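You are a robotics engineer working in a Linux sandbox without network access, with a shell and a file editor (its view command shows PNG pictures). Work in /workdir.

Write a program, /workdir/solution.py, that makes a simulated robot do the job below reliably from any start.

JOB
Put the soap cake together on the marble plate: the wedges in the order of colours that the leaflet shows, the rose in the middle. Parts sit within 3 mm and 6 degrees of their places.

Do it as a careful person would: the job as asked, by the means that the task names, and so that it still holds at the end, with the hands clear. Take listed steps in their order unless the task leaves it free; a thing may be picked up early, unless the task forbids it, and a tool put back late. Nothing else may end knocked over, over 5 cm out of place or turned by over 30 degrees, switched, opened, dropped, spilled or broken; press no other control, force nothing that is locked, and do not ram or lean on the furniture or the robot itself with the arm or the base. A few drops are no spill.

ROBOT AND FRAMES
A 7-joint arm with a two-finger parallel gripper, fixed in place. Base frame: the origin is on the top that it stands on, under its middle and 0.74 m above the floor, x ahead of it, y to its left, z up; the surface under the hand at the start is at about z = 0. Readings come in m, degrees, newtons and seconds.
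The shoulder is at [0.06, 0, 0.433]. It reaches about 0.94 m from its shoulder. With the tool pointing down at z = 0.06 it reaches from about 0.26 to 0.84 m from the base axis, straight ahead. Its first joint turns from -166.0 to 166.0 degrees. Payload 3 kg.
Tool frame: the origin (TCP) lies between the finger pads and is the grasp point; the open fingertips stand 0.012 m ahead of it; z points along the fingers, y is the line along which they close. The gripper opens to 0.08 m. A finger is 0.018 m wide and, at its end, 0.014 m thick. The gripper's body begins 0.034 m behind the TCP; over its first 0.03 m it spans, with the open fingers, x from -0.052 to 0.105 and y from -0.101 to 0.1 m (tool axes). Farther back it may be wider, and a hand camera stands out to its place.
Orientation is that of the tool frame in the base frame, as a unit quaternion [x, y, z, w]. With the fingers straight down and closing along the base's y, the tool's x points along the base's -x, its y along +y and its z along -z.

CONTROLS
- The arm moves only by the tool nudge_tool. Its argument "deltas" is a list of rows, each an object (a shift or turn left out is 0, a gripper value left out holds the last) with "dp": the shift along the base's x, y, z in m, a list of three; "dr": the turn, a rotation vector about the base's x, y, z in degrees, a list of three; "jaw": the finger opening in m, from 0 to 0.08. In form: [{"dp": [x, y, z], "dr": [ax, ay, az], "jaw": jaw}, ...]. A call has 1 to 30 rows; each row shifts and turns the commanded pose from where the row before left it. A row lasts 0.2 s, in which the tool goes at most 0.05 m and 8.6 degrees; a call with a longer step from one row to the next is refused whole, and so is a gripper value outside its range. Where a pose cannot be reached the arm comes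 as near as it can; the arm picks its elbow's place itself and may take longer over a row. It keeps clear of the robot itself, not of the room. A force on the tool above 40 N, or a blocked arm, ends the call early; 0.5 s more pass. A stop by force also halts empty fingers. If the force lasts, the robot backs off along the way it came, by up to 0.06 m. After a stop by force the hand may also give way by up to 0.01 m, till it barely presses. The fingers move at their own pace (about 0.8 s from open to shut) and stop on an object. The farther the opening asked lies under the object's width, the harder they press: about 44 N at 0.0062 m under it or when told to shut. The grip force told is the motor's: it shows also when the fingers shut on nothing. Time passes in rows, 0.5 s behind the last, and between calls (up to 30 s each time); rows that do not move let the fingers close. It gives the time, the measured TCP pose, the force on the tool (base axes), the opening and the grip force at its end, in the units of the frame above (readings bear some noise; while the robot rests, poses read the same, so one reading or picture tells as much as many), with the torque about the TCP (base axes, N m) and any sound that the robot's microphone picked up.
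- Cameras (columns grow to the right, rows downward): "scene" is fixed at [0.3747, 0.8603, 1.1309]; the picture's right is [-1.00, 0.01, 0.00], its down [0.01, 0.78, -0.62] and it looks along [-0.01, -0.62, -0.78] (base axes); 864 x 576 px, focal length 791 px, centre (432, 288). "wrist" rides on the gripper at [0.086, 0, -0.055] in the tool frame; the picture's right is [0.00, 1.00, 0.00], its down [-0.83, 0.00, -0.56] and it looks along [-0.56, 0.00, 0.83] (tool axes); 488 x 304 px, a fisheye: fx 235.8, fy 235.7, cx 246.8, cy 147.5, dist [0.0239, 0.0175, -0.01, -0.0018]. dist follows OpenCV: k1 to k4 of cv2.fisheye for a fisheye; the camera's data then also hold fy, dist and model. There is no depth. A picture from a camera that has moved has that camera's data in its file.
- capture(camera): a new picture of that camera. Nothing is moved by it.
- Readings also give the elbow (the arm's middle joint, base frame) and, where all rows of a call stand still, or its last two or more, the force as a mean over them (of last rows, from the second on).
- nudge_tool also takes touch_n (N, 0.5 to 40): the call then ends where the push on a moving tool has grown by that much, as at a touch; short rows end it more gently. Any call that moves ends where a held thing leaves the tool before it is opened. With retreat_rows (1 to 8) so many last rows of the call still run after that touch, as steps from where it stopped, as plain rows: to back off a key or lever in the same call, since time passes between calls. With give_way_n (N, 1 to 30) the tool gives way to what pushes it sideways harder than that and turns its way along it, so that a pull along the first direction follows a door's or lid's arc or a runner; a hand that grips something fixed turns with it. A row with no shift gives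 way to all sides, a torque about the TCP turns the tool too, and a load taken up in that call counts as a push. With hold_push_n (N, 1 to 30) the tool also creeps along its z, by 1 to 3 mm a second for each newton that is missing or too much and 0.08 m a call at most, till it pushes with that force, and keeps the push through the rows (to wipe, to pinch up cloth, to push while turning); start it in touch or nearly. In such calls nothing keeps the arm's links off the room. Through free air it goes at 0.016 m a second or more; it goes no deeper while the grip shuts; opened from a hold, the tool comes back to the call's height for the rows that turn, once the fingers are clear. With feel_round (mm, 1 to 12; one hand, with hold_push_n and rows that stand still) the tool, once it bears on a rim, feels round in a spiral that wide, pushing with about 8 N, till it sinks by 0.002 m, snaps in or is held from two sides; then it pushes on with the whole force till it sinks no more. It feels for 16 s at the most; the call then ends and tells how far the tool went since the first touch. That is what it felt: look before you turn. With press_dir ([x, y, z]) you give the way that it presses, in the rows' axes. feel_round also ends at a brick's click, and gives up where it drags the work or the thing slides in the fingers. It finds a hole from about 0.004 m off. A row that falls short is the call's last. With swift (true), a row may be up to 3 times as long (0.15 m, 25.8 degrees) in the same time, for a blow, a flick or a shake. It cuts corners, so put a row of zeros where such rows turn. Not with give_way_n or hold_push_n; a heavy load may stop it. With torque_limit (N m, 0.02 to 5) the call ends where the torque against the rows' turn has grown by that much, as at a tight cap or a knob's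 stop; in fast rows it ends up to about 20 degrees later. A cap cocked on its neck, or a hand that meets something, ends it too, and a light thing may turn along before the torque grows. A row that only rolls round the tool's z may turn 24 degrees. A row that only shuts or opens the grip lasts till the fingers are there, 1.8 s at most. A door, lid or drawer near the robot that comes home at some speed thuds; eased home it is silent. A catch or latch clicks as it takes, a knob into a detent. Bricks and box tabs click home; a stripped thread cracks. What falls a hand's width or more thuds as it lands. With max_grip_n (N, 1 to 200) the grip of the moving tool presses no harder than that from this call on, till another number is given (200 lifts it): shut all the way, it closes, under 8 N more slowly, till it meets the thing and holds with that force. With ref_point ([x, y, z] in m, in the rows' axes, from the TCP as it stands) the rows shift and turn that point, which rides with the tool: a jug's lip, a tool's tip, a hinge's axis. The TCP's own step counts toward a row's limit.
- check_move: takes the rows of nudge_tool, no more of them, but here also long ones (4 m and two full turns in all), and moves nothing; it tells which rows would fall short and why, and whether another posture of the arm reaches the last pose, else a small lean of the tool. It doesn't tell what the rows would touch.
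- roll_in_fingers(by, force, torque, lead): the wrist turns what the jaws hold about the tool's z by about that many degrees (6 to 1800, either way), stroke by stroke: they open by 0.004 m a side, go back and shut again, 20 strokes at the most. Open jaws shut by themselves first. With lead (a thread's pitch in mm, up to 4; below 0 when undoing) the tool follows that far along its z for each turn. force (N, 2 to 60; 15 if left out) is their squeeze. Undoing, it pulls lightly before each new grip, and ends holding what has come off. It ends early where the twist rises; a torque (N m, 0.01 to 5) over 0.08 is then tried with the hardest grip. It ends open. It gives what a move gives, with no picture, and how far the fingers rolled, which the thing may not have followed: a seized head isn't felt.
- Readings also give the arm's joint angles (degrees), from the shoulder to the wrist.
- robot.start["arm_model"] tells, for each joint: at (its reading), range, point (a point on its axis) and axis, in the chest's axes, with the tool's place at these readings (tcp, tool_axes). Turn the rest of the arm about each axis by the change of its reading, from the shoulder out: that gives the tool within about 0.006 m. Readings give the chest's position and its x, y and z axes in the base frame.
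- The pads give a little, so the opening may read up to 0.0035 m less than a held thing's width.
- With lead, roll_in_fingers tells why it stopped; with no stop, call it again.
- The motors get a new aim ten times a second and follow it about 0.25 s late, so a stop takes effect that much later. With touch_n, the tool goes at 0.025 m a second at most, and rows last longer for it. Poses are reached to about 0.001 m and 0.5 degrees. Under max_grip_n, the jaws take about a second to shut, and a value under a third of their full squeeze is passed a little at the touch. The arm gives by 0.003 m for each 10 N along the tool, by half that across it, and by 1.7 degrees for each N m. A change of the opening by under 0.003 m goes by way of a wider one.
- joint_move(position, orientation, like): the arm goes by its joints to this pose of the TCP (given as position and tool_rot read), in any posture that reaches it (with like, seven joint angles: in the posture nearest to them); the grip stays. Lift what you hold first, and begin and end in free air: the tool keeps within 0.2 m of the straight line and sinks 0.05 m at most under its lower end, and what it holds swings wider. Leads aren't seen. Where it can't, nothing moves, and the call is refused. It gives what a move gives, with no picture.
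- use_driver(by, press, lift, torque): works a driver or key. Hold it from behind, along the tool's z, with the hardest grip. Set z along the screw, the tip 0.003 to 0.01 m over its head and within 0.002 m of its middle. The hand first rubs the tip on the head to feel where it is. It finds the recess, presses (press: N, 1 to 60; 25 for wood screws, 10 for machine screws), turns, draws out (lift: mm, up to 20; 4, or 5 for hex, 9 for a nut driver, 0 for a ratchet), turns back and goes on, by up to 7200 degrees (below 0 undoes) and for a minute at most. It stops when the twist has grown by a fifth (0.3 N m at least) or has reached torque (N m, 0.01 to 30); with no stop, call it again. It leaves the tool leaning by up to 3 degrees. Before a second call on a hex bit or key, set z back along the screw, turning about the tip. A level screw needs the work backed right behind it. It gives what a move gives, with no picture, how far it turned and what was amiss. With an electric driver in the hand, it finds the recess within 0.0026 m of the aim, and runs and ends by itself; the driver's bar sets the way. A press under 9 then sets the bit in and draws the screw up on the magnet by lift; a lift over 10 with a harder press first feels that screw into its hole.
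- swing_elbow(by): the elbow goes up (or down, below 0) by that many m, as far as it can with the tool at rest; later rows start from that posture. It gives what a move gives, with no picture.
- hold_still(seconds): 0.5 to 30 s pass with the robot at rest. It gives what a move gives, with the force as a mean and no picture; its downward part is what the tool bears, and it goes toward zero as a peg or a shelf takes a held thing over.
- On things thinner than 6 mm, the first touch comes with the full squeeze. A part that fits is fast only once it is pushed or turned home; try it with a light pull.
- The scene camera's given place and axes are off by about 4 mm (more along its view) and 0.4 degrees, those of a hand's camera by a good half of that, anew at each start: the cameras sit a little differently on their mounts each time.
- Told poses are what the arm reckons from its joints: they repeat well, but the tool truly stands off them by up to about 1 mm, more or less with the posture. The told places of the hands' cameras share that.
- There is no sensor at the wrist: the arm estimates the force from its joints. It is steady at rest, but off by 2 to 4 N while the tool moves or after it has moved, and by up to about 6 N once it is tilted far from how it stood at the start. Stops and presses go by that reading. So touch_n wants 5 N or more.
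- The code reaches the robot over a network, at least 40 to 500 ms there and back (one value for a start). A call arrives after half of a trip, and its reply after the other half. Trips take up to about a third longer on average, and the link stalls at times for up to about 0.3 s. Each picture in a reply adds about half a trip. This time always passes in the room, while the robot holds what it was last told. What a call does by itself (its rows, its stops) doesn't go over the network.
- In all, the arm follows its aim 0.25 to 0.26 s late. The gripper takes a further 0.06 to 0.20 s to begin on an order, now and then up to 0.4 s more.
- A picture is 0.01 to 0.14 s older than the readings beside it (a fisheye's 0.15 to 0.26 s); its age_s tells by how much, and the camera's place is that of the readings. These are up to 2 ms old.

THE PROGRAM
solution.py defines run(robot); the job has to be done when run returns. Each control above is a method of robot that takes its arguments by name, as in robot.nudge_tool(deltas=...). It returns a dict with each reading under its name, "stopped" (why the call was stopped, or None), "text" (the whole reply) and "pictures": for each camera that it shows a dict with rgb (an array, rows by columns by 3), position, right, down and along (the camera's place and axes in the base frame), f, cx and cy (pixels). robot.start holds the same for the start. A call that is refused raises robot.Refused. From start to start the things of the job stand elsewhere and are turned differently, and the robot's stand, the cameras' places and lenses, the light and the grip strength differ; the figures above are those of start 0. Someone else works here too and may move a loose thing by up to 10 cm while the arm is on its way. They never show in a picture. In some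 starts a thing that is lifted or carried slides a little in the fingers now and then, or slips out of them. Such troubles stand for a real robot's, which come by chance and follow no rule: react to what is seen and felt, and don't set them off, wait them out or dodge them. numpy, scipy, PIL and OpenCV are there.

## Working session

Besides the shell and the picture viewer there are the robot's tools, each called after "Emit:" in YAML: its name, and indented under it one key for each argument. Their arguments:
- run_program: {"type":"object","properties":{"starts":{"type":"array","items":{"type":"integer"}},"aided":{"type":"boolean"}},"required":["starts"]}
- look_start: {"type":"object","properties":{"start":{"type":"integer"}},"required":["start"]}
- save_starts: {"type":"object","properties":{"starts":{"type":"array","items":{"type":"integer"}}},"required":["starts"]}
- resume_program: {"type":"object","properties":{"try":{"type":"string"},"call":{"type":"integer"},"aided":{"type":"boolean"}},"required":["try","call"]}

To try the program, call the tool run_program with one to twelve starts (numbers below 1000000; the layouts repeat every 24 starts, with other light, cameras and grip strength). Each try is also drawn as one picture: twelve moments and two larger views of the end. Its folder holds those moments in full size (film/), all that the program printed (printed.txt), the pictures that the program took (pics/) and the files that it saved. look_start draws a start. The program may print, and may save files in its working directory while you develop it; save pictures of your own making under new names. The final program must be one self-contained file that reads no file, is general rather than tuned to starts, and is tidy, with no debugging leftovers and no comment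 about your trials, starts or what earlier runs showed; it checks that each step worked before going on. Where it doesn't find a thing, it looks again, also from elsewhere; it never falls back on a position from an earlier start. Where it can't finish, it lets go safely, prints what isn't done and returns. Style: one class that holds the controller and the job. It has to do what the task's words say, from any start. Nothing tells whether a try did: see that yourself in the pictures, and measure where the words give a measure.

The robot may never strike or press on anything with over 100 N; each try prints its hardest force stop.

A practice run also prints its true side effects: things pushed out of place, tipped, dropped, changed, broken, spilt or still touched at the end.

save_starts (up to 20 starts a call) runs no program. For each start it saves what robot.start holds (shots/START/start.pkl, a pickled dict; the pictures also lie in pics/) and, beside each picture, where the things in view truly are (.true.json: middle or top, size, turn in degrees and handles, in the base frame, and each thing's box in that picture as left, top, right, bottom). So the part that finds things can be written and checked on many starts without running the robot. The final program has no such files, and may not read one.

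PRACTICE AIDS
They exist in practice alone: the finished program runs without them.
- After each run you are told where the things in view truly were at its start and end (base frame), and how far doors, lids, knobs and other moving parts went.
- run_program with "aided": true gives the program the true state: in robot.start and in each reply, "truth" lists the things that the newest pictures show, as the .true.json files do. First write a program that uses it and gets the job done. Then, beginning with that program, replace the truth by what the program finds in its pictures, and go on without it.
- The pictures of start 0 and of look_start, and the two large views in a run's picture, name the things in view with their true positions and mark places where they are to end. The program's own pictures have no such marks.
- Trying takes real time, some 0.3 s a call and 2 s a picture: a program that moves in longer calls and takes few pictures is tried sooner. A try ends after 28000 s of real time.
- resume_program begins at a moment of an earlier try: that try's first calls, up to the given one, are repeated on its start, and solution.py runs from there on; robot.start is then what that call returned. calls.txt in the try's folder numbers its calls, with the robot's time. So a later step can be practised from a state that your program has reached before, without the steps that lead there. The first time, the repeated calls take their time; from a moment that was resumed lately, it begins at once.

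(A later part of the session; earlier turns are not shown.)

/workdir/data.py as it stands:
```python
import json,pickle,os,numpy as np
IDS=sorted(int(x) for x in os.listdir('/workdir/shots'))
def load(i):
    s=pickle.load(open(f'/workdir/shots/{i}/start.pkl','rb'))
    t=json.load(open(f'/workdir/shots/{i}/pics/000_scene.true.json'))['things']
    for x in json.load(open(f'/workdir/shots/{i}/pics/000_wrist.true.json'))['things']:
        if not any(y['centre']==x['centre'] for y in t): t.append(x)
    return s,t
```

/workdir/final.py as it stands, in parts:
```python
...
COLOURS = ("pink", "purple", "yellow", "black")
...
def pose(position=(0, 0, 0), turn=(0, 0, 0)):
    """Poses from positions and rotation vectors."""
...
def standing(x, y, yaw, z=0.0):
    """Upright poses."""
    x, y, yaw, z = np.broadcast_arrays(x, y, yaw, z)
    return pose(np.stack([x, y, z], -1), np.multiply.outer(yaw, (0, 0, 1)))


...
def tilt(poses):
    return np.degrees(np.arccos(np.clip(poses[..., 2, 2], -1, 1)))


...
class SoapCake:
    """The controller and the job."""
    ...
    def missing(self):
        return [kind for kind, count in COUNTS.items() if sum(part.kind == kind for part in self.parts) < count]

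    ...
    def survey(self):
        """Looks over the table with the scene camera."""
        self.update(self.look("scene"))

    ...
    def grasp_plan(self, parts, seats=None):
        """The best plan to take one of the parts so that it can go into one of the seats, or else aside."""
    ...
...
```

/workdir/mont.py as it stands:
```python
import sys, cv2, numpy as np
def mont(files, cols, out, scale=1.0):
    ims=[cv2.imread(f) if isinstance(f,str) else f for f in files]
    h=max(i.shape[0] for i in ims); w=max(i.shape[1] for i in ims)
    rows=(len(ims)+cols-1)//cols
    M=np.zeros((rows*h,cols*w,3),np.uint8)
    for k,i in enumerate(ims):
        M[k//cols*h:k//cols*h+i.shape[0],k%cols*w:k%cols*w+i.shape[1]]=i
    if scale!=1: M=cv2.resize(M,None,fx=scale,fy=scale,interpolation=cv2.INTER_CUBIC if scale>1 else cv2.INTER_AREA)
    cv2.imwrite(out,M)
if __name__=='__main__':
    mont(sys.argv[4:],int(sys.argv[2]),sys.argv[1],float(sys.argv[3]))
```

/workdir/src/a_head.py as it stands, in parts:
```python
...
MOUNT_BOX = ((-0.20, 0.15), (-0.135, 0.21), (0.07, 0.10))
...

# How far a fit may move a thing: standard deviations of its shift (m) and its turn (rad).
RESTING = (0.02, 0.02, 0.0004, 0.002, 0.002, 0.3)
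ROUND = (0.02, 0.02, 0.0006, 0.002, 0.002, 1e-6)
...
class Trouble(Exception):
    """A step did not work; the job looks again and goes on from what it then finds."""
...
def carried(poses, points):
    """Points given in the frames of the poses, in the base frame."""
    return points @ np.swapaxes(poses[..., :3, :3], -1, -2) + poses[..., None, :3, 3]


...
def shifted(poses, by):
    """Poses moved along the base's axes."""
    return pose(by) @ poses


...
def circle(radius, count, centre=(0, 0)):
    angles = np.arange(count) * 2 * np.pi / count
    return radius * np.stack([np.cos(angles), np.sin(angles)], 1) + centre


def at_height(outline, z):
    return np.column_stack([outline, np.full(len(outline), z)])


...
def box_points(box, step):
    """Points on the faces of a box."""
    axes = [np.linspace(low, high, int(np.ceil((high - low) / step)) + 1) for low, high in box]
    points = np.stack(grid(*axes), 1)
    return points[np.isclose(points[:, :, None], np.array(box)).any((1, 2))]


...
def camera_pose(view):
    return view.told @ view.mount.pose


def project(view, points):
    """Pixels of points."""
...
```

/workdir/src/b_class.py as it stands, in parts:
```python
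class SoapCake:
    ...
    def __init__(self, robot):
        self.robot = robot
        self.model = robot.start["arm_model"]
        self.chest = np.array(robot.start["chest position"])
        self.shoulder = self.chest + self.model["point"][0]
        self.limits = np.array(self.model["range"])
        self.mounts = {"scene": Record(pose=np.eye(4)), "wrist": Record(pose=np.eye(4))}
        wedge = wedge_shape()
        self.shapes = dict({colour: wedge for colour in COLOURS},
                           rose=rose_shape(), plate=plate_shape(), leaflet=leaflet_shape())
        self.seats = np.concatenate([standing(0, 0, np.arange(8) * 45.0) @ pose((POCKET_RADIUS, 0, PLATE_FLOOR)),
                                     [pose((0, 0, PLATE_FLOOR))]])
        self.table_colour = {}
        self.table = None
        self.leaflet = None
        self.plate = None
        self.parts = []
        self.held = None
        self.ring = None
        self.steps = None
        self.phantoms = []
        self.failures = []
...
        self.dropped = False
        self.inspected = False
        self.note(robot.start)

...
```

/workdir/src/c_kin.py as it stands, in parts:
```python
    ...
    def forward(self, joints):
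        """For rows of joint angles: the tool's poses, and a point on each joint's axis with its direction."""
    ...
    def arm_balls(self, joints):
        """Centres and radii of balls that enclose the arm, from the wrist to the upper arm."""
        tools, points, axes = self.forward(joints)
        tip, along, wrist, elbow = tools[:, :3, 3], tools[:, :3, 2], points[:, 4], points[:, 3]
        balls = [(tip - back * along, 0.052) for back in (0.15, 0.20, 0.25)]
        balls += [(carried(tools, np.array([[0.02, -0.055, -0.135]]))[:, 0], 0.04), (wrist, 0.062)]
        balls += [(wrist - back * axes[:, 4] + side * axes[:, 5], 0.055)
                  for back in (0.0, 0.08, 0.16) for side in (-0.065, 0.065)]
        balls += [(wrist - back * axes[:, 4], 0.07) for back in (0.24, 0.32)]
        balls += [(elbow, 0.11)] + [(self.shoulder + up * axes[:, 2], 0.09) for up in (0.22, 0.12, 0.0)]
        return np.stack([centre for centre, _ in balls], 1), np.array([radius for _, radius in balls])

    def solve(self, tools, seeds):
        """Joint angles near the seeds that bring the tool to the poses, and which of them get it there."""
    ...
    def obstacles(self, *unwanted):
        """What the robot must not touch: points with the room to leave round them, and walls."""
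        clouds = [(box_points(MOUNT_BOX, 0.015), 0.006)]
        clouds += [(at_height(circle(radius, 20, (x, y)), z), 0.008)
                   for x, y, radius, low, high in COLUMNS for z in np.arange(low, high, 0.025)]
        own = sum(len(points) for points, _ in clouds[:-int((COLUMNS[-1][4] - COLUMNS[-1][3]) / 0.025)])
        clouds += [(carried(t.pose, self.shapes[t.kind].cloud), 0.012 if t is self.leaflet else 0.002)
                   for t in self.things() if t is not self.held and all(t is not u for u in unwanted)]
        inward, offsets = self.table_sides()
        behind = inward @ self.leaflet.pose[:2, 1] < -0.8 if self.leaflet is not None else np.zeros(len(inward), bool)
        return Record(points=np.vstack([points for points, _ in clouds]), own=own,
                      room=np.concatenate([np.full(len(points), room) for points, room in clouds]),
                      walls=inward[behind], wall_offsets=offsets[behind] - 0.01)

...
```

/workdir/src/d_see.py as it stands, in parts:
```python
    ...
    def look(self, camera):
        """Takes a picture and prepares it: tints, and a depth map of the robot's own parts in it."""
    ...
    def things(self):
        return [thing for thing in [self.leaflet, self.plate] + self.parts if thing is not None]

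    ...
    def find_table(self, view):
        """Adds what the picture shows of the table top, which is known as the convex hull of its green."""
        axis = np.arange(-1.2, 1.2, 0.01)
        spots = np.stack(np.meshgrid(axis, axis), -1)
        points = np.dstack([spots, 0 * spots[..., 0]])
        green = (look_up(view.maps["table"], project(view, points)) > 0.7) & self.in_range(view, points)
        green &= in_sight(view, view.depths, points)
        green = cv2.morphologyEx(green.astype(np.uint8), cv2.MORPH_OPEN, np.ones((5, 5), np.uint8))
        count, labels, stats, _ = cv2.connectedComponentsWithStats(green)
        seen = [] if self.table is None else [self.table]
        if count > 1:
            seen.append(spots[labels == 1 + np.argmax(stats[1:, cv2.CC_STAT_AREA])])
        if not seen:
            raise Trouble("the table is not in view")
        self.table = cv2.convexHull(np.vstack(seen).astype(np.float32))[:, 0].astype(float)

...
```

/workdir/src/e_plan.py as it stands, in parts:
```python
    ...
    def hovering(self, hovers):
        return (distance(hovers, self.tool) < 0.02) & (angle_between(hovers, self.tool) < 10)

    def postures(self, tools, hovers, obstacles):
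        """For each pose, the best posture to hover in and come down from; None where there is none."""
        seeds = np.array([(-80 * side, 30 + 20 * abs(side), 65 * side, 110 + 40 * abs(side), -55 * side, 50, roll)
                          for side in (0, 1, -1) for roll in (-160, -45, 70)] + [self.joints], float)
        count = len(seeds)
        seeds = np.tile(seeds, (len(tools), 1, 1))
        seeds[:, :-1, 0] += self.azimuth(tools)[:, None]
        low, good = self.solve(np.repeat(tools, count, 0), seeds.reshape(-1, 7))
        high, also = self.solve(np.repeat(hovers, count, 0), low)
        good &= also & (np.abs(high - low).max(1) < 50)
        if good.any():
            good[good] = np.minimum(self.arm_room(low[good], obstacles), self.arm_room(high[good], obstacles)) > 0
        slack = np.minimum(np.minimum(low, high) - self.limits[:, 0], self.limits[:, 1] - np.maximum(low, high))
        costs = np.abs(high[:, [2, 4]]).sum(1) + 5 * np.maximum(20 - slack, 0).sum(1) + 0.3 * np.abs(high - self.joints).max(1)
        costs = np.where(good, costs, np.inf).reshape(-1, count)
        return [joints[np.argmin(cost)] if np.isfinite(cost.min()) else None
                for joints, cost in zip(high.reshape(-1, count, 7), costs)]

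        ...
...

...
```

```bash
            tools = part.pose @ grips
            usable = (tilt(tools) > 160) & fitting if seats else (tilt(tools) > 128) & (np.abs(tools[:, 2, 1]) < 0.3)
            if not usable.any():
                continue
            grips, gaps, tools = grips[usable], gaps[usable], tools[usable]
            costs = costs[usable] + (180 - tilt(tools)) / 100 + 2 * np.abs(tools[:, 2, 1])
            if tilt(part.pose) > 30:
                costs = costs + (180 - tilt(grips)) / 30
            for plan in itertools.islice(self.feasible(tools, gaps, costs, self.obstacles(part)), 150):
                in_hand = np.linalg.inv(grips[plan.index])
                onward = self.seat_plans(part, in_hand, plan.gap, seats) if seats else self.aside_plans(part, in_hand, plan.gap)
                if next(onward, None) is not None:
                    plan.part, plan.for_seat = part, bool(seats)
                    return plan
        return None

    def route(self, goal):
        """Postures that lead from the present one to the goal clear of everything, straight by the joints."""
        ends = np.array([self.joints, goal])
        tools = self.forward(ends)[0]
        obstacles = self.obstacles()
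        load = None
        if self.held is not None:
            corners = carried(self.held.in_hand, self.shapes[self.held.kind].corners)
            load = np.column_stack([corners.min(0), corners.max(0)])

        def room(joints):
            hand = self.hand_room(self.forward(joints)[0], self.gap, obstacles, CLUTTER_HEIGHT, load)
            return np.minimum(hand, self.arm_room(joints, obstacles))

        needed = np.minimum(room(ends) - 0.004, 0.015)
        for height in (0, 0.18, 0.25, 0.33, 0.42, 0.5):
            stops = ends
            if height:
                out = tools[:, :2, 3] - self.shoulder[:2]
                reach = np.linalg.norm(out, axis=1, keepdims=True)
                inward = out * (np.clip(reach, 0.2 + height / 2, 0.9 - height) / reach - 1)
                rises = np.column_stack([inward, np.maximum(height - tools[:, 2, 3], 0)])
                stops = np.vstack([ends[0], self.solve(shifted(tools, rises), ends)[0], ends[1]])
            path = np.vstack([np.linspace(a, b, int(np.abs(b - a).max() / 2.5) + 2) for a, b in zip(stops, stops[1:])])
            way = self.forward(path)[0]
            away = np.stack([distance(way, tool) for tool in tools], 1)
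            if (room(path) > np.minimum((needed + 0.1 * away).min(1), 0.015)).all():
                return stops
        raise Trouble("there is no free way for the arm")
EOF
cat > src/f_move.py <<'EOF'

    # ------------------------------------------------------------------ moving

    def call(self, control, **arguments):
        """Calls a control that moves the robot, and notices if the held part is lost on the way."""
        self.inspected = False
        try:
            reply = self.note(control(**arguments))
        except self.robot.Refused as refusal:
            raise Trouble(f"the robot refused a move: {refusal}") from None
        if self.held is not None and self.gap < 0.012:
            self.forget(self.held)
            self.held, self.dropped = None, True
            raise Trouble("the part slipped out of the fingers")
        return reply

    def rows_to(self, target, step):
        shift, turn = target[:3, 3] - self.tool[:3, 3], turn_between(self.tool, target)
        count = int(max(np.linalg.norm(shift) / step, np.linalg.norm(turn) / 6)) + 1
        return [{"dp": (shift / count).tolist(), "dr": (turn / count).tolist()}] * count

    def move(self, target, touch=None, step=0.02):
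        """Moves the tool straight to a pose and lets it settle. Returns False if something stopped it."""
        rows = self.rows_to(target, step) + [{"dp": [0, 0, 0]}] * 3
        guard = {"touch_n": touch} if touch else {}
        return not any(self.call(self.robot.nudge_tool, deltas=rows[i:i + 30], **guard)["stopped"]
                       for i in range(0, len(rows), 30))

    def set_jaws(self, gap):
        self.call(self.robot.nudge_tool, deltas=[{"jaw": float(np.clip(gap, 0, 0.08))}], max_grip_n=GRIP_FORCE)

    def travel(self, goal):
        """Takes the arm to a posture, above the clutter."""
        stops = self.route(goal)
        for first, last in zip(stops, stops[1:]):
            count = int(np.ceil((np.abs(last - first) / (45, 35, 45, 45, 60, 60, 120)).max() - 0.01))
            for joints in np.linspace(first, last, count + 1)[1:]:
                tool = self.forward(joints[None])[0][0]
                reply = self.call(self.robot.joint_move, position=tool[:3, 3].tolist(), like=joints.tolist(),
                                  orientation=Rotation.from_matrix(tool[:3, :3]).as_quat().tolist())
                if reply["stopped"] or np.abs(self.joints - joints).max() > 20:
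                    raise Trouble("the arm did not go the planned way")
        self.move(self.tool)

    def view_from(self, spot, height, turns=(0, 45, -45, 90, -90, 135, -135, 180)):
        """Takes the hand over a spot, pointing down, at the first of the turns that it can have there."""
        at = pose((*spot[:2], height))
        hovers = at @ standing(0, 0, self.azimuth(at) + np.array(turns, float)) @ pose(turn=(180, 0, 0))
        obstacles = self.obstacles()
        free = self.hand_room(hovers, self.gap, obstacles) > 0.015
        for joints, clear in zip(self.postures(hovers, hovers, obstacles), free):
            if joints is not None and clear:
                self.travel(joints)
                return True
        return False

    def rise(self):
        """Draws the hand back above the clutter, if it is lower."""
        way = approach(self.tool)
        share = (HOVER_HEIGHT + 0.035 - self.tool[2, 3]) / HOVER_HEIGHT
        if share > 0.1:
            self.move(shifted(self.tool, -share * way))
EOF
cat > src/g_job.py <<'EOF'

    # ------------------------------------------------------------------ the job

    def get_bearings(self):
        """Finds the leaflet and the plate, moving the arm out of the scene camera's way if need be."""
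        out = self.tool[:2, 3] - self.shoulder[:2]
        self.move(shifted(self.tool, (0, 0, max(0.42 - self.tool[2, 3], 0))), step=0.04)
        for turn in (None, 0, 45, -45, 80, -80):
            if turn is not None:
                spot = self.shoulder[:2] + 0.33 * standing(0, 0, turn)[:2, :2] @ unit(out)
                if self.on_table(spot) < 0.05 or not self.view_from(spot, 0.45):
                    continue
            self.survey()
            if self.plate is not None and self.ring and self.steps and not self.missing():
                break
        if self.plate is None or self.leaflet is None:
            raise Trouble("the plate and the leaflet were not both found")

    def calibrate(self):
        """Corrects the cameras' told places by looking at the plate from several sides."""
        self.plate.pose = standing(*self.plate.pose[:2, 3], heading(self.leaflet.pose))
        views = []
        for turns in ((-90, -70, -110), (0, 20, -20), (100, 80, 120), (170, 150, -150)):
            if self.view_from(self.plate.pose[:2, 3], 0.13, turns):
                was = self.plate.pose
                view = self.inspect()
                views = (views if distance(was, self.plate.pose) < 0.008 else []) + [view] * self.plate.in_view
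        if len(views) < 2 or not self.plate.turn_known:
            raise Trouble("the plate could not be measured")
        self.adjust(views, self.plate, ROUND, (0.002, 0.002, 0.002, 0.004, 0.004, 0.004), reaches=(4, 3, 2, 1.5, 1.5, 1.5))
        self.turn_plate_to_ribs(views[-1])

    def wanted(self):
        """The kind of part that belongs in each seat; the ring is turned to agree with what sits there."""
        seated = [part for part in self.parts if part.seat is not None]
        rings = [self.ring[turn:] + self.ring[:turn] + ["rose"] for turn in range(8)]
        return max(rings, key=lambda ring: sum(ring[part.seat] == part.kind for part in seated))

    def loose_parts(self):
        wanted = self.wanted()
        return [part for part in self.parts if part.seat is None or wanted[part.seat] != part.kind]

    def open_seats(self):
        """The seats that are still to be filled, by kind, in the leaflet's order."""
        wanted = self.wanted()
        filled = [part.seat for part in self.parts if part.seat is not None and wanted[part.seat] == part.kind]
        seats = [(kind, [seat for seat in range(9) if wanted[seat] == kind and seat not in filled])
                 for kind in self.steps + ["rose"]]
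        return [entry for entry in seats if entry[1]]

    def search(self, kind):
        """Looks for a part that is not where it was: with the scene camera, then all over the table."""
        def found():
            return any(part.kind == kind for part in self.loose_parts())

        self.survey()
        spots = np.stack(grid(np.arange(-0.8, 0.81, 0.2), np.arange(-0.8, 0.81, 0.2)), 1)
        reach = np.linalg.norm(spots - self.shoulder[:2], axis=1)
        spots = list(spots[(reach > 0.22) & (reach < 0.8) & (self.on_table(spots) > 0.03)])
        spots.insert(0, self.tool[:2, 3])
        while spots and not found():
            spot = spots.pop(int(np.argmin([np.linalg.norm(s - self.tool[:2, 3]) for s in spots])))
            if self.view_from(spot, 0.2) or self.view_from(spot, 0.3):
                self.inspect()
                if not found():
                    self.survey()
            self.dropped = True
        if not found():
            self.phantoms = []
            raise Trouble(f"no loose {kind} part was found")

    def arrived(self, plan):
        """Whether the hand hovers where the plan begins and has had a look; if not, it goes there and looks."""
        if self.inspected and self.hovering(plan.hover):
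            return True
        try:
            self.travel(plan.joints)
        except Trouble:
            self.failures.append(plan.tool)
            raise
        self.inspect()
        return False

    def fetch(self, kind, seats):
        """Takes the next part, or first one that is in the way of it."""
        loose = self.loose_parts()
        due = [part for part in loose if part.kind == kind]
        strays = [part for part in loose if self.over_plate(part.pose[:3, 3])]
        if not due:
            self.search(kind)
            return
        if strays:
            plan = self.grasp_plan([part for part in strays if part.kind == kind], seats) or self.grasp_plan(strays)
        else:
            plan = self.grasp_plan(due, seats) or self.grasp_plan(due)
        if plan is None:
            blocked = strays or due
            near = [part for part in self.parts if all(part is not other for other in blocked)
                    and min(distance(part.pose, other.pose) for other in blocked) < 0.15]
            plan = self.grasp_plan([part for part in near if part.seat is None]) or self.grasp_plan(near)
        if plan is None:
            self.look_again(due[0])
            raise Trouble(f"the {kind} part cannot be reached")
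        if self.arrived(plan):
            if not plan.part.in_view:
                self.forget(plan.part)
                raise Trouble(f"the {plan.part.kind} part is not clearly where it was")
            self.pick(plan)

    def look_again(self, part):
        """Has a look at a part from wherever the hand can get near it."""
        out = part.pose[:2, 3] - self.shoulder[:2]
        spot = self.shoulder[:2] + unit(out) * np.clip(np.linalg.norm(out), 0.3, 0.72)
        if self.view_from(spot, 0.18) or self.view_from(spot, 0.3):
            self.inspect()

    def pick(self, plan):
        """Comes down on a part, grips it and lifts it."""
        part = plan.part
        if abs(self.gap - plan.gap) > 0.001:
            self.set_jaws(plan.gap)
        self.move(plan.hover)
        if not self.move(plan.tool, TOUCH_FORCE) and distance(self.tool, plan.tool) > 0.004:
            self.failures.append(plan.tool)
            raise Trouble(f"the hand was stopped on its way down to the {part.kind} part")
        self.set_jaws(0)
        self.move(self.tool)
        if self.gap < 0.012:
            self.failures.append(plan.tool)
            self.set_jaws(plan.gap)
            raise Trouble(f"the fingers shut without the {part.kind} part")
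        view = self.look("wrist")
        part.seat = None
        self.follow(view, part)
        part.in_hand, part.for_seat = np.linalg.inv(self.tool) @ part.pose, plan.for_seat
        self.held = part
        self.move(shifted(self.tool, -approach(self.tool)))

    def deliver(self, kind, seats):
        """Takes the held part to its seat, or sets it aside to be taken in a better way."""
        part = self.held
        gap = self.gap + 2 * FINGER_ROOM
        strays = [other for other in self.loose_parts() if other is not part and self.over_plate(other.pose[:3, 3])]
        plan = None
        if part.kind == kind and part.for_seat and not strays:
            plan = next(self.seat_plans(part, part.in_hand, gap - 0.004, seats), None)
        plan = plan or next(self.aside_plans(part, part.in_hand, gap), None)
        if plan is None:
            raise Trouble(f"there is no place for the {part.kind} part")
        if not self.arrived(plan):
            return
        if plan.seat is None:
            self.move(plan.hover)
            self.move(shifted(plan.tool, (0, 0, -0.001)), TOUCH_FORCE)
            if self.tool[2, 3] > plan.tool[2, 3] + 0.01:
                self.failures.append(plan.tool)
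                raise Trouble("the way down to the table was not free")
        elif not self.plate.in_view:
            self.survey()
            self.inspected = False
            raise Trouble("the plate is not clearly where it was")
        else:
            self.insert(plan)
        self.release(plan.gap)

    def insert(self, plan):
        """Lowers the held part into its seat, with a last look just before it enters."""
        def tool_above(height):
            return shifted(self.plate.pose @ plan.place @ np.linalg.inv(self.held.in_hand), (0, 0, height))

        entry = 0.013 if self.held.kind in COLOURS else 0.043
        self.move(tool_above(HOVER_HEIGHT - 0.02))
        if not self.move(tool_above(entry), TOUCH_FORCE):
            raise Trouble("the way down to the plate was not free")
        self.inspect()
        if distance(tool_above(entry), self.tool) > 0.005 or angle_between(tool_above(entry), self.tool) > 5:
            raise Trouble("the part or the plate has moved")
        self.move(tool_above(entry - 0.002))
        self.move(tool_above(-0.001), TOUCH_FORCE - 3, step=0.004)
        if self.tool[2, 3] > tool_above(0.003)[2, 3]:
            self.failures.append(plan.tool)
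            raise Trouble(f"the {self.held.kind} part did not go into its seat")

    def release(self, gap):
        """Lets go of the held part, draws back and looks how it stands."""
        self.held = None
        self.set_jaws(gap)
        self.move(shifted(self.tool, -approach(self.tool)))
        self.inspect()

    def step(self):
        """Does the next thing that the state of the job calls for. Returns False once all is done."""
        if self.plate is None or self.leaflet is None or not self.ring or not self.steps:
            self.get_bearings()
        elif not self.calibrated:
            self.calibrate()
            self.calibrated = True
        elif not self.open_seats():
            return False
        elif self.held is not None:
            self.deliver(*self.open_seats()[0])
        else:
            self.fetch(*self.open_seats()[0])
        return True

    def run(self):
        troubles = 0
        for _ in range(250):
            try:
                if not self.step():
                    break
            except Trouble as trouble:
                print(f"Trying again: {trouble}.")
                troubles += 1
                if troubles > 12:
                    break
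                self.rise()
                self.inspect()
                self.survey()
        self.rise()


def run(robot):
    SoapCake(robot).run()
EOF
sed -i 's/^        self.dropped = False/        self.calibrated = False\n        self.dropped = False/' src/b_class.py
cat > src/z_dev.py <<'EOF'


# ---- development wrapper (not part of the final program)
import pickle, time, traceback
class Rec:
    def __init__(s, robot):
        s.r = robot; s.start = robot.start; s.Refused = robot.Refused; s.log = [('start', {}, robot.start)]; s.truth = None; s.n = 0
    def __getattr__(s, name):
        def f(**k):
            s.n += 1
            try:
                rep = getattr(s.r, name)(**k)
            except s.r.Refused as e:
                s.log.append((name, k, str(e))); raise
            s.log.append((name, k, rep))
            if name == 'capture': s.truth = rep.get('truth')
            elif rep.get('stopped'): print(f"   [{s.n}] stopped: {rep['stopped'][:110]} F={rep.get('wrist_force')}")
            return rep
        return f
def fmt(p): return f"({p[0,3]:.4f},{p[1,3]:.4f},{p[2,3]:.4f} h{heading(p):.1f} t{tilt(p):.1f})"
class Dev(SoapCake):
    def err(s, t):
        T = s.robot.truth
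        if not T: return ''
        T = T['things'] if isinstance(T, dict) else T
        T = [x for x in T if (t.kind + ' soap' if t.kind in COLOURS else t.kind) in x['name']]
        if not T: return ''
        c = carried(t.pose, np.array([[0, 0, {'plate': .012, 'rose': .036}.get(t.kind, .029)]]))[0]
        x = min(T, key=lambda x: np.linalg.norm(c - x['centre'])); per = 45 if t.kind == 'plate' else 360
        return f" err{np.round((c - x['centre']) * 1e3, 1).tolist()} {(heading(t.pose) - x['yaw'] + per / 2) % per - per / 2:.1f}d T{x['tilt']}"
    def update(s, view):
        t0 = time.process_time(); before = list(s.parts); super().update(view)
        msg = f"   [{s.robot.n}] {'wrist' if view.close else 'scene'} {time.process_time() - t0:.1f}s"
        msg += ''.join(f" -{p.kind}{fmt(p.pose)}" for p in before if all(p is not q for q in s.parts))
        msg += ''.join(f" +{p.kind}{fmt(p.pose) if s.calibrated else ''}" for p in s.parts if all(p is not q for q in before))
        if s.plate is not None and s.plate.in_view and view.close: msg += f" plate{fmt(s.plate.pose)}{s.err(s.plate)}"
        if s.held is not None: msg += f" held{np.round(s.held.in_hand[:3, 3] * 1e3, 1).tolist()} t{180 - tilt(s.held.in_hand):.1f} v{int(s.held.in_view)}{s.err(s.held)}"
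        print(msg)
    def find_seat(s, part):
        p = part.pose; super().find_seat(part)
        if s.over_plate(p[:3, 3]):
            rel = np.linalg.inv(part.pose if part.seat is not None else s.plate.pose) @ p
            print(f"   seat {part.kind} {part.seat} {fmt(rel)}{s.err(part)}")
    def pick(s, plan):
        print(f"PICK [{s.robot.n}] {plan.part.kind} {fmt(plan.part.pose)}{s.err(plan.part)} tilt {180 - tilt(plan.tool):.0f} seat={plan.for_seat} q={np.round(s.joints).astype(int).tolist()}")
        super().pick(plan)
        print(f"   gap {s.gap} in hand{np.round(s.held.in_hand[:3, 3] * 1e3, 1).tolist()} v{int(s.held.in_view)}")
    def release(s, gap):
        print(f"REL [{s.robot.n}] {s.held.kind} {fmt(s.held.pose)} F={s.robot.log[-1][2]['wrist_force']} clock {s.robot.log[-1][2]['clock']}")
        super().release(gap)
def run(robot):
    rec = Rec(robot)
    try:
        job = Dev(rec); job.run()
        print('END', job.open_seats() if job.ring and job.steps else None, 'cpu', round(time.process_time()), 'mount', np.round(job.mounts['wrist'].pose[:3, 3] * 1e3, 1))
    except Exception:
        print(traceback.format_exc())
    finally:
        pickle.dump(rec.log, open('log.pkl', 'wb'))
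EOF
cat > build.sh <<'EOF'
#!/bin/bash
cd /workdir
cat src/[a-g]_*.py > final.py
if [ "$1" = final ]; then cp final.py solution.py; else cat final.py src/z_dev.py $1 > solution.py; fi
python3 -m py_compile solution.py
EOF
chmod +x build.sh; ./build.sh; python3 -m pyflakes final.py 2>&1 | head
```

```text
python3.13: No module named pyflakes
```

```bash
cd /workdir; cat > off2.py <<'EOF'
import time,sys
from data import *
exec(open('final.py').read())
class Fake:
    def __init__(s,st): s.start=st
    def capture(s,camera): return {'pictures':s.start['pictures']}
def wrap(a): return (a+180)%360-180
if __name__=='__main__':
  for i in [int(a) for a in sys.argv[1:]]:
    s,T=load(i); t0=time.time(); j=SoapCake(Fake(s)); t1=time.time(); j.survey(); t2=time.time()
    print(i,f'init {t1-t0:.1f} survey {t2-t1:.1f}', 'leaflet',j.leaflet is not None,'plate',j.plate is not None,'missing',j.missing(),bool(j.ring),bool(j.steps))
    if j.leaflet is None: continue
    j.parts=[]
    for x in T:
        k=[k for k in COLOURS+('rose','plate') if (k+' soap' if k in COLOURS else k) in x['name']]
        if not k: continue
        r=Record(kind=k[0],pose=standing(*x['centre'][:2],x['yaw']),seat=None,measured=True,in_view=True)
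        if k[0]=='plate': j.plate=r
        else: j.parts.append(r)
    for p in j.parts:
        t0=time.time(); pl=j.grasp_plan([p],[8] if p.kind=='rose' else [0,4]) or j.grasp_plan([p]); t1=time.time()
        if pl is None: print('   ',p.kind,np.round(p.pose[:2,3],2),'NONE',f'{t1-t0:.1f}s'); continue
        try: st=len(j.route(pl.joints))
        except Trouble: st='NO ROUTE'
        g=np.linalg.inv(p.pose)@pl.tool
        if not pl.for_seat or st!=2 or t1-t0>3 or abs(pl.joints[2])>30: print('   ',p.kind,np.round(p.pose[:2,3],2),'seat' if pl.for_seat else 'ASIDE',f'tilt {180-tilt(pl.tool):.0f} phi {np.degrees(np.arctan2(g[1,1],g[0,1])):.0f}',np.round(g[:3,3]*1e3),np.round(pl.joints).astype(int),f'{t1-t0:.1f}s route {st} {time.time()-t1:.1f}s',flush=True)
EOF
(OMP_NUM_THREADS=1 python3 off2.py 0 1 2 3 4 5 > o1.txt 2>&1 &); OMP_NUM_THREADS=1 python3 off2.py 6 7 8 9 10 11 > o2.txt 2>&1; sleep 20; cat o1.txt o2.txt
```

```text
0 init 0.2 survey 2.6 leaflet True plate True missing [] True False
    pink [0.18 0.06] ASIDE tilt 50 phi 8 [-0. -0. 32.] [ -3  17   4 162  19  50   2] 0.5s route 2 0.0s
    purple [ 0.17 -0.18] ASIDE tilt 10 phi -68 [ 3. -7. 41.] [ -47   23  -29  155 -132  -20 -204] 0.3s route NO ROUTE 0.4s
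    yellow [0.77 0.06] ASIDE tilt 0 phi 68 [ 3.  7. 32.] [ 43  72 -54  79  62  61  96] 0.3s route NO ROUTE 0.3s
    black [ 0.27 -0.23] ASIDE tilt 0 phi -68 [ 3. -7. 32.] [-44  13   3 169  18  -3 -55] 0.3s route 2 0.0s
1 init 0.1 survey 2.3 leaflet True plate True missing [] True True
    purple [0.23 0.24] ASIDE tilt 0 phi -38 [ 0. -5. 32.] [ 53  14  -4 169 -19  -3  72] 0.2s route NO ROUTE 0.2s
    black [0.91 0.06] ASIDE tilt 30 phi 180 [-0. -8. 32.] [ 16  66 -13  73  27  14 -12] 0.2s route 2 0.0s
    rose [ 0.26 -0.01] ASIDE tilt 0 phi 180 [ 0.  0. 44.] [  -5   13  -14  164 -138   -5 -204] 0.4s route 2 0.0s
2 init 0.2 survey 2.1 leaflet True plate True missing ['pink', 'purple'] True True
    purple [0.25 0.4 ] NONE 1.8s
    pink [0.24 0.12] ASIDE tilt 20 phi 68 [ 3.  7. 32.] [-33  20  55 166 -48  31  29] 0.3s route 2 0.0s
    black [0.9  0.16] ASIDE tilt 30 phi 90 [-16.   0.  32.] [13 65 -3 73 -7 13 16] 0.2s route 2 0.0s
3 init 0.2 survey 2.3 leaflet True plate True missing [] True True
    purple [ 0.82 -0.22] ASIDE tilt 10 phi 0 [-0.  0. 32.] [-13  63  -4  67   9  40 -20] 0.4s route 4 0.0s
    black [ 0.72 -0.32] seat tilt 0 phi 180 [-0.  0. 32.] [-25  56  -2  78   2  46 -37] 0.2s route 4 0.0s
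    purple [ 0.09 -0.24] ASIDE tilt 10 phi 112 [ 3. -7. 32.] [ -8  22 -48 169  66  14 -86] 0.2s route 2 0.0s
4 init 0.2 survey 2.2 leaflet True plate True missing ['pink'] False True
    pink [0.26 0.06] ASIDE tilt 0 phi -143 [ 0.  5. 32.] [  71   15  -27  169  111    7 -109] 0.4s route 2 0.0s
    purple [0.09 0.71] seat tilt 0 phi 0 [-0.  0. 32.] [ 79  53  10  85 -11  43  22] 0.2s route NO ROUTE 0.2s
    yellow [0.25 0.16] seat tilt 0 phi 180 [-0. -0. 32.] [111  21 -47 167  97  16  16] 0.2s route 2 0.0s
    black [0.2 0.6] seat tilt 0 phi 0 [-0.  0. 32.] [ 75  40   2 110  -2  31  98] 0.2s route NO ROUTE 0.1s
    pink [0.2  0.76] seat tilt 0 phi 180 [-0.  0. 32.] [ 95  70 -27  58  30  58 113] 0.2s route NO ROUTE 0.2s
    yellow [0.09 0.58] seat tilt 0 phi 180 [-0.  0. 32.] [  79   35    7  119  -10   26 -196] 0.1s route NO ROUTE 0.4s
    rose [0.36 0.72] seat tilt 0 phi -165 [ 0.  0. 62.] [67 65 -1 55  1 59 73] 0.3s route NO ROUTE 0.2s
5 init 0.2 survey 2.3 leaflet True plate True missing [] True True
    pink [0.61 0.66] ASIDE tilt 50 phi 68 [14.  2. 41.] [25 71 39 76 55 -7 81] 0.2s route 2 0.0s
    black [0.27 0.04] seat tilt 0 phi 180 [-0.  0. 32.] [ -46   16   31  169 -108    8   93] 0.1s route 2 0.0s
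    black [0.73 0.49] ASIDE tilt 30 phi 180 [-0.  0. 32.] [ 38  62  -1  79  19  10 -22] 0.3s route 2 0.0s
6 init 0.2 survey 2.6 leaflet True plate True missing [] True True
    pink [0.36 0.6 ] seat tilt 0 phi 0 [-0.  0. 32.] [ 98  59 -41  92  48  49 114] 0.1s route 2 0.0s
7 init 0.1 survey 1.9 leaflet False plate False missing ['pink', 'purple', 'yellow', 'black'] False False
8 init 0.1 survey 2.3 leaflet True plate True missing [] True True
    black [0.86 0.16] ASIDE tilt 20 phi -38 [-2. -8. 41.] [ 16  66 -12  62  37  43 111] 0.4s route NO ROUTE 0.3s
    black [ 0.24 -0.15] ASIDE tilt 0 phi 68 [ 3.  7. 32.] [ 33  21 -46 168  99  15 -42] 0.3s route 2 0.0s
9 init 0.2 survey 2.3 leaflet True plate True missing [] True True
    pink [0.5  0.64] ASIDE tilt 10 phi 0 [-0.  0. 32.] [ 59  60  -5  73  10  37 -16] 0.2s route 2 0.0s
    yellow [0.62 0.65] ASIDE tilt 40 phi 0 [ -0. -12.  32.] [  72   70  -28   76   12    4 -150] 0.2s route 2 0.1s
    pink [0.05 0.51] ASIDE tilt 0 phi 112 [ 3. -7. 32.] [ 89  28   1 134  -2  18  63] 0.2s route NO ROUTE 0.1s
10 init 0.2 survey 2.3 leaflet True plate True missing [] True True
    black [0.33 0.02] seat tilt 0 phi 180 [-0.  0. 32.] [ 75  23 -47 164  91  16  14] 0.1s route 2 0.0s
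    pink [0.22 0.09] ASIDE tilt 0 phi 68 [ 3.  7. 32.] [  -9   14   12  169 -130    4  -62] 0.2s route 2 0.0s
    black [ 0.79 -0.32] ASIDE tilt 20 phi -113 [ 3.  7. 32.] [-27  60   3  77  11  24 -29] 0.3s route 2 0.0s
11 init 0.2 survey 2.3 leaflet True plate True missing [] True True
    purple [0.24 0.69] seat tilt 0 phi 180 [-0.  0. 32.] [ 99  59 -31  81  35  50 113] 0.1s route 2 0.0s
    pink [0.25 0.82] ASIDE tilt 40 phi 68 [ 3.  7. 32.] [  88   65  -16   81   -5   -3 -152] 0.2s route 2 0.2s
```

```bash
cd /workdir; cat > off3.py <<'EOF'
from off2 import *
from mont import mont
ims=[]
for i in [int(a) for a in sys.argv[1:]]:
    s,T=load(i); j=SoapCake(Fake(s)); j.survey(); v=j.look('scene'); im=np.ascontiguousarray(s['pictures']['scene']['rgb'][...,::-1])
    cv2.polylines(im,[np.int32(project(v,at_height(j.table,0)))],True,(0,0,255),2)
    for t in j.things():
        for so in j.shapes[t.kind].solids: cv2.polylines(im,[cv2.convexHull(np.int32(project(v,carried(t.pose,so.corners))))],True,(255,255,0),1)
    ims.append(im)
mont(ims,2,'v/a.png',.7)
EOF
python3 off3.py 2 4 7 9
```

```text
(no output)
```

View /workdir/v/a.png

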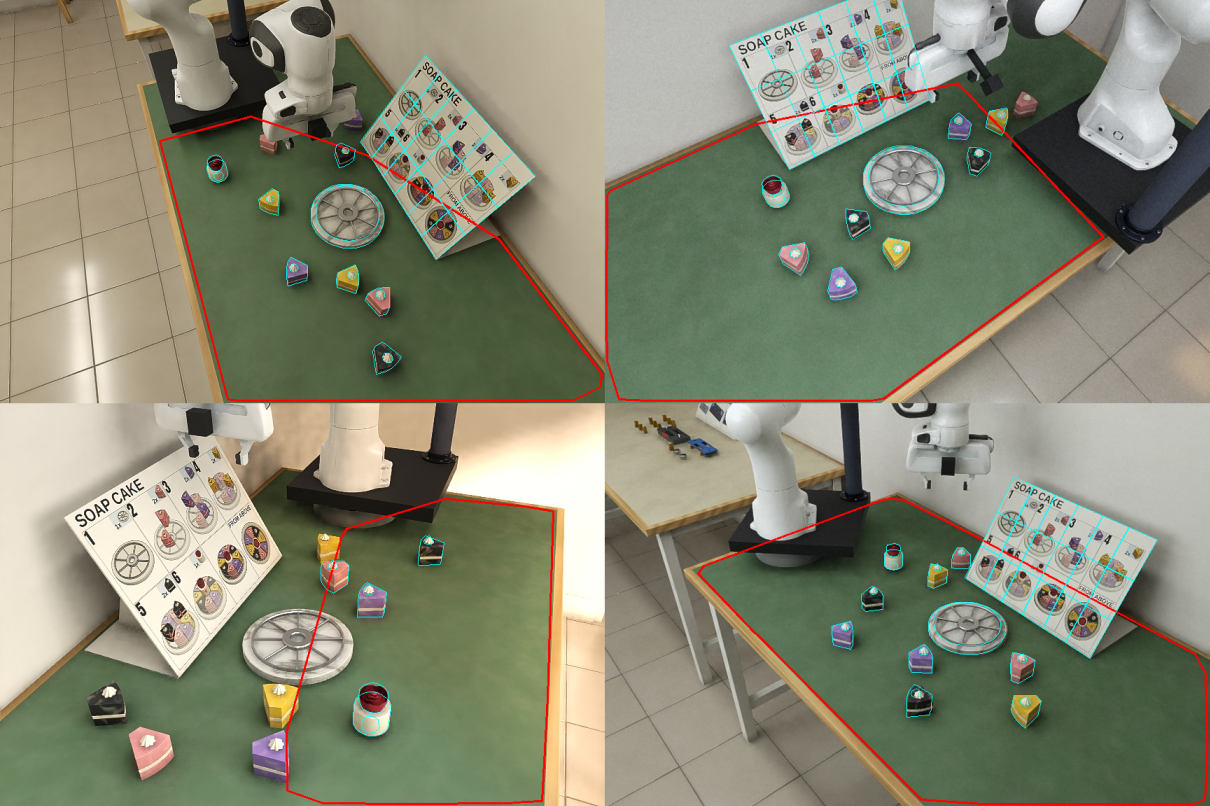

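```bash
cd /workdir; python3 - <<'EOF'
s=open('src/d_see.py').read()
s=s.replace('''cv2.MORPH_OPEN, np.ones((5, 5), np.uint8))
        count, labels, stats, _ = cv2.connectedComponentsWithStats(green)
''','''cv2.MORPH_OPEN, np.ones((4, 4), np.uint8))
        count, labels, stats, _ = cv2.connectedComponentsWithStats(cv2.dilate(green, np.ones((25, 25), np.uint8)))
''').replace("seen.append(spots[labels == 1 + np.argmax(stats[1:, cv2.CC_STAT_AREA])])","seen.append(spots[labels * green == 1 + np.argmax(stats[1:, cv2.CC_STAT_AREA])])").replace("np.ones((4, 4), np.uint8)","np.ones((3, 3), np.uint8)")
open('src/d_see.py','w').write(s)
s=open('src/e_plan.py').read()
s=s.replace('''        seeds = np.array([(-80 * side, 30 + 20 * abs(side), 65 * side, 110 + 40 * abs(side), -55 * side, 50, roll)
                          for side in (0, 1, -1) for roll in (-160, -45, 70)] + [self.joints], float)
''','''        seeds = np.array([(*posture, roll) for posture in POSTURES for roll in (-160, -45, 70)] + [self.joints], float)
''')
open('src/e_plan.py','w').write(s)
s=open('src/a_head.py').read()
s=s.replace('''
# How far a fit''','''
# The first six joints of postures to start from, the first joint counted from the way to the work.
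POSTURES = ((0, 30, 0, 110, 0, 50), (-80, 50, 65, 150, -55, 60), (80, 50, -65, 150, 55, 60),
            (-40, 20, 30, 160, -110, 10), (40, 20, -30, 160, 110, 10))

# How far a fit''')
open('src/a_head.py','w').write(s)
s=open('off2.py').read()
s=s.replace("    j.parts=[]\n","    j.parts=[]\n    up=shifted(j.tool,(0,0,.42-j.tool[2,3])); j.joints=j.solve(up[None],j.joints[None])[0][0]; j.tool=up\n")
open('off2.py','w').write(s)
EOF
./build.sh; (OMP_NUM_THREADS=1 python3 off2.py 0 1 2 3 4 5 > o1.txt 2>&1 &); OMP_NUM_THREADS=1 python3 off2.py 6 7 8 9 10 11 > o2.txt 2>&1; sleep 8; cat o1.txt o2.txt
```

```text
0 init 0.2 survey 2.6 leaflet True plate True missing [] True False
    pink [0.18 0.06] ASIDE tilt 50 phi 8 [-0. -0. 32.] [ -3  17   4 162  19  50   2] 0.5s route 2 0.0s
    purple [ 0.17 -0.18] ASIDE tilt 10 phi 112 [ 3. -7. 41.] [ -65   22   -6  151 -156  -17    4] 0.3s route NO ROUTE 0.4s
    yellow [0.77 0.06] ASIDE tilt 0 phi 68 [ 3.  7. 32.] [ 44  74 -58  78  65  63  95] 0.4s route 4 0.1s
    black [ 0.27 -0.23] ASIDE tilt 0 phi -68 [ 3. -7. 32.] [-44  13   3 169  18  -3 -55] 0.4s route 2 0.0s
1 init 0.2 survey 2.4 leaflet True plate True missing [] True True
    purple [0.23 0.24] ASIDE tilt 0 phi -38 [ 0. -5. 32.] [ 53  14  -4 169 -19  -3  72] 0.4s route NO ROUTE 0.2s
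    black [0.91 0.06] ASIDE tilt 30 phi 180 [-0. -8. 32.] [ 16  66 -13  73  27  14 -12] 0.2s route 2 0.0s
    rose [ 0.26 -0.01] seat tilt 0 phi 180 [ 0.  0. 62.] [-23  10  35 164 142  -9 -95] 0.3s route 2 0.0s
2 init 0.2 survey 2.4 leaflet True plate True missing ['pink'] True True
    black [0.9  0.16] ASIDE tilt 30 phi 90 [-16.   0.  32.] [14 65 -4 73 -6 12 15] 0.4s route 2 0.0s
3 init 0.2 survey 2.4 leaflet True plate True missing [] True True
    purple [ 0.82 -0.22] ASIDE tilt 10 phi 0 [-0.  0. 32.] [-13  63  -4  67   9  40 -20] 0.5s route 2 0.0s
    purple [ 0.09 -0.24] ASIDE tilt 10 phi 112 [ 3. -7. 32.] [-120   11   24  169  -67   14    7] 0.3s route 2 0.0s
4 init 0.2 survey 2.4 leaflet True plate True missing [] False True
5 init 0.2 survey 2.3 leaflet True plate True missing [] True True
    pink [0.61 0.66] ASIDE tilt 50 phi 68 [14.  2. 41.] [25 71 39 76 55 -7 81] 0.3s route 2 0.0s
    black [0.73 0.49] ASIDE tilt 30 phi 180 [-0.  0. 32.] [ 38  62  -1  79  19  10 -22] 0.4s route 2 0.0s
6 init 0.2 survey 2.6 leaflet True plate True missing [] True True
    pink [0.36 0.6 ] seat tilt 0 phi 0 [-0.  0. 32.] [ 99  59 -43  92  50  50 113] 0.2s route 2 0.0s
7 init 0.2 survey 2.3 leaflet True plate True missing [] True True
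    black [ 0.82 -0.13] ASIDE tilt 0 phi 112 [14. -2. 41.] [  19   76  -51   60   56   66 -192] 2.5s route NO ROUTE 0.4s
    pink [ 0.87 -0.03] ASIDE tilt 20 phi 0 [-0.  0. 32.] [ -4  62   4  73 -21  27  34] 0.4s route 2 0.0s
    black [0.19 0.23] ASIDE tilt 10 phi 172 [-0.  0. 32.] [ 69  11  -1 167  65  11   9] 0.3s route 2 0.0s
8 init 0.2 survey 2.3 leaflet True plate True missing [] True True
    black [0.86 0.16] ASIDE tilt 20 phi -38 [-2. -8. 41.] [ 16  66 -12  62  37  43 111] 0.4s route 2 0.0s
    black [ 0.24 -0.15] ASIDE tilt 0 phi 68 [ 3.  7. 32.] [-43  19  19 157 129  -8 -86] 0.3s route 2 0.0s
9 init 0.2 survey 2.4 leaflet True plate True missing [] True True
    pink [0.5  0.64] ASIDE tilt 10 phi 0 [-0.  0. 32.] [51 60  5 73 -4 37 -9] 0.3s route 2 0.0s
    yellow [0.62 0.65] ASIDE tilt 40 phi 0 [ -0. -12.  32.] [  72   70  -28   76   12    4 -150] 0.3s route 2 0.1s
    pink [0.05 0.51] ASIDE tilt 0 phi 112 [ 3. -7. 32.] [ 89  28   1 134  -2  18  63] 0.3s route NO ROUTE 0.1s
10 init 0.2 survey 2.3 leaflet True plate True missing [] True True
    pink [0.22 0.09] ASIDE tilt 0 phi 68 [ 3.  7. 32.] [  -9   14   12  169 -130    4  -62] 0.2s route 2 0.0s
    black [ 0.79 -0.32] ASIDE tilt 20 phi -113 [ 3.  7. 32.] [-26  60   1  77  13  25 -31] 0.4s route 2 0.0s
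11 init 0.2 survey 2.3 leaflet True plate True missing [] True True
    purple [0.24 0.69] seat tilt 0 phi 180 [-0.  0. 32.] [102  62 -36  80  41  52 111] 0.2s route 2 0.0s
    pink [0.25 0.82] ASIDE tilt 40 phi 68 [ 3.  7. 32.] [  88   65  -16   81   -5   -3 -152] 0.3s route 2 0.1s
```

```bash
cd /workdir; cat > off4.py <<'EOF'
from off2 import *
from mont import mont
ims=[]
for i in [int(a) for a in sys.argv[1:]]:
    s,T=load(i); j=SoapCake(Fake(s)); v=j.look('scene'); im=np.ascontiguousarray(s['pictures']['scene']['rgb'][...,::-1])
    C,R=j.arm_balls(j.joints[None]); 
    for k,(c,r) in enumerate(zip(C[0],R)):
        p=project(v,c); d=np.linalg.norm(c-camera_pose(v)[:3,3])
        col=(0,255,0) if not 5<=k<11 else ((0,0,255) if k%2 else (255,0,0))
        cv2.circle(im,tuple(np.int32(p).tolist()),int(r/d*v.focal[0]),col,1)
    p=project(v,C[0][4]); print(i,np.round(p)); 
    if p[1]>20: ims.append(im[:330])
mont(ims[:6],2,'v/a.png',.6)
EOF
python3 off4.py 2 26 50 74 28 29 30 31 33 34 35 52 53 54 55 57 59 76 77 78 81 83 | tr '\n' ' '
```

```text
2 [395.  56.] 26 [226.  20.] 50 [523. -79.] 74 [378. -84.] 28 [453. 116.] 29 [492. -22.] 30 [ 530. -105.] 31 [642.  -5.] 33 [ 84. -82.] 34 [412.   3.] 35 [433. -34.] 52 [ 444. -155.] 53 [530. -70.] 54 [403. -89.] 55 [461. -91.] 57 [ 474. -113.] 59 [485. -43.] 76 [625.   9.] 77 [299. -71.] 78 [698. -91.] 81 [311. -66.] 83 [432. -57.] 
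```

View /workdir/v/a.png

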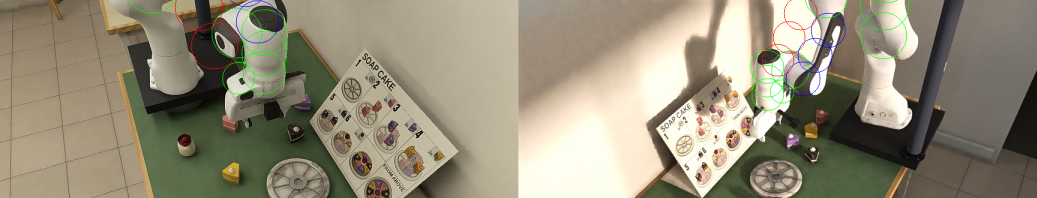

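```bash
cd /workdir; python3 - <<'EOF'
s=open('src/c_kin.py').read()
s=s.replace('''        balls += [(wrist - back * axes[:, 4] + side * axes[:, 5], 0.055)
                  for back in (0.0, 0.08, 0.16) for side in (-0.065, 0.065)]
''','''        balls += [(wrist - back * axes[:, 4] + side * axes[:, 5], 0.055)
                  for back, side in ((0, -0.035), (0, 0.07), (0.06, 0.07), (0.12, 0.065), (0.18, 0.045))]
''')
s=s.replace('''        clouds = [(box_points(MOUNT_BOX, 0.015), 0.006)]
        clouds += [(at_height(circle(radius, 20, (x, y)), z), 0.008)
                   for x, y, radius, low, high in COLUMNS for z in np.arange(low, high, 0.025)]
        own = sum(len(points) for points, _ in clouds[:-int((COLUMNS[-1][4] - COLUMNS[-1][3]) / 0.025)])
''','''        clouds = [(np.vstack([at_height(circle(radius, 20, (x, y)), z) for z in np.arange(low, high, 0.025)]), 0.008)
                  for x, y, radius, low, high in COLUMNS]
        own = len(clouds[0][0]) + len(clouds[1][0])
        clouds += [(box_points(MOUNT_BOX, 0.015), 0.006)]
''')
open('src/c_kin.py','w').write(s)
s=open('src/e_plan.py').read()
a=s.index("        needed = np.minimum(room(ends)")
s=s[:a]+'''        needed = np.minimum(room(ends) - 0.003, 0.012)

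        def clear(first, last):
            path = np.linspace(first, last, int(np.abs(last - first).max() / 2.5) + 2)
            away = cdist(self.forward(path)[0][:, :3, 3], tools[:, :3, 3])
            return (room(path) > np.minimum((needed + 0.05 * away).min(1), 0.012)).all()

        if clear(*ends):
            return ends
        rises = np.linspace(0.05, 0.35, 30)[:, None] * ((0, 0, 1) + self.random.normal(0, 0.6, (30, 3)) * (1, 1, 0.2))
        rises[::5, :2] = 0
        leaving, coming = [ends[0]], [ends[1]]
        for rise in rises:
            up, down = self.solve(shifted(tools, rise), ends)[0]
            ways = []
            if clear(ends[0], up):
                ways += [(up, stop) for stop in coming]
                leaving.append(up)
            if clear(down, ends[1]):
                ways += [(stop, down) for stop in leaving]
                coming.append(down)
            for way in ways[-6:]:
                if clear(*way):
                    return np.array([ends[0], *way, ends[1]])
        return None
'''
s=s.replace('''"""Postures that lead from the present one to the goal clear of everything, straight by the joints."""''','''"""Postures that lead from the present one to the goal, straight by the joints and clear of everything."""''')
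s=s.replace('''                if next(onward, None) is not None:
''','''                if next(onward, None) is not None and (self.hovering(plan.hover) or self.route(plan.joints) is not None):
''')
open('src/e_plan.py','w').write(s)
s=open('src/f_move.py').read()
s=s.replace('''        stops = self.route(goal)
''','''        stops = self.route(goal)
        if stops is None:
            raise Trouble("there is no free way for the arm")
''').replace("if joints is not None and clear:","if joints is not None and clear and self.route(joints) is not None:")
open('src/f_move.py','w').write(s)
s=open('src/b_class.py').read()
s=s.replace("        self.table_colour = {}\n","        self.random = np.random.default_rng(0)\n        self.table_colour = {}\n")
open('src/b_class.py','w').write(s)
s=open('off2.py').read()
s=s.replace("except Trouble","except TypeError")
open('off2.py','w').write(s)
EOF
./build.sh; OMP_NUM_THREADS=1 python3 off2.py 0 1 7 9
```

```text
0 init 0.2 survey 2.8 leaflet True plate True missing [] True False
    pink [0.18 0.06] ASIDE tilt 50 phi 8 [-0. -0. 32.] [ -3  17   4 162  19  50   2] 0.5s route 2 0.0s
    purple [ 0.17 -0.18] ASIDE tilt 10 phi 112 [ 3. -7. 41.] [ -65   22   -6  151 -156  -17    4] 0.5s route 4 0.1s
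    yellow [0.77 0.06] ASIDE tilt 0 phi 68 [ 3.  7. 32.] [ 37  66 -44  80  50  55  99] 0.6s route 4 0.6s
    black [ 0.27 -0.23] ASIDE tilt 0 phi -68 [ 3. -7. 32.] [-44  13   3 169  18  -3 -55] 0.4s route 2 0.0s
1 init 0.2 survey 2.4 leaflet True plate True missing [] True True
    purple [0.23 0.24] ASIDE tilt 0 phi -38 [ 0. -5. 32.] [ 53  14  -4 169 -19  -3  72] 1.3s route 4 0.8s
    black [0.91 0.06] ASIDE tilt 30 phi 180 [-0. -8. 32.] [ 16  66 -13  73  27  14 -12] 0.3s route 2 0.0s
    rose [ 0.26 -0.01] seat tilt 0 phi 180 [ 0.  0. 62.] [-23  10  35 164 142  -9 -95] 0.3s route 2 0.0s
7 init 0.2 survey 2.5 leaflet True plate True missing [] True True
    black [ 0.82 -0.13] seat tilt 0 phi 0 [-0.  0. 32.] [ 13  77 -44  54  48  65 -76] 0.6s route 4 1.0s
    pink [ 0.87 -0.03] ASIDE tilt 20 phi 0 [-0.  0. 32.] [ -4  62   4  73 -21  27  34] 0.5s route 2 0.0s
    black [0.19 0.23] ASIDE tilt 10 phi 172 [-0.  0. 32.] [ 69  11  -1 167  65  11   9] 0.4s route 2 0.0s
9 init 0.2 survey 2.5 leaflet True plate True missing [] True True
    pink [0.5  0.64] ASIDE tilt 10 phi 0 [-0.  0. 32.] [51 60  5 73 -4 37 -9] 0.3s route 2 0.0s
    yellow [0.62 0.65] ASIDE tilt 40 phi 0 [ -0. -12.  32.] [  72   70  -28   76   12    4 -150] 0.4s route 2 0.1s
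    pink [0.05 0.51] ASIDE tilt 0 phi 112 [ 3. -7. 32.] [ 89  28   1 134  -2  18  63] 0.4s route 4 0.2s
```

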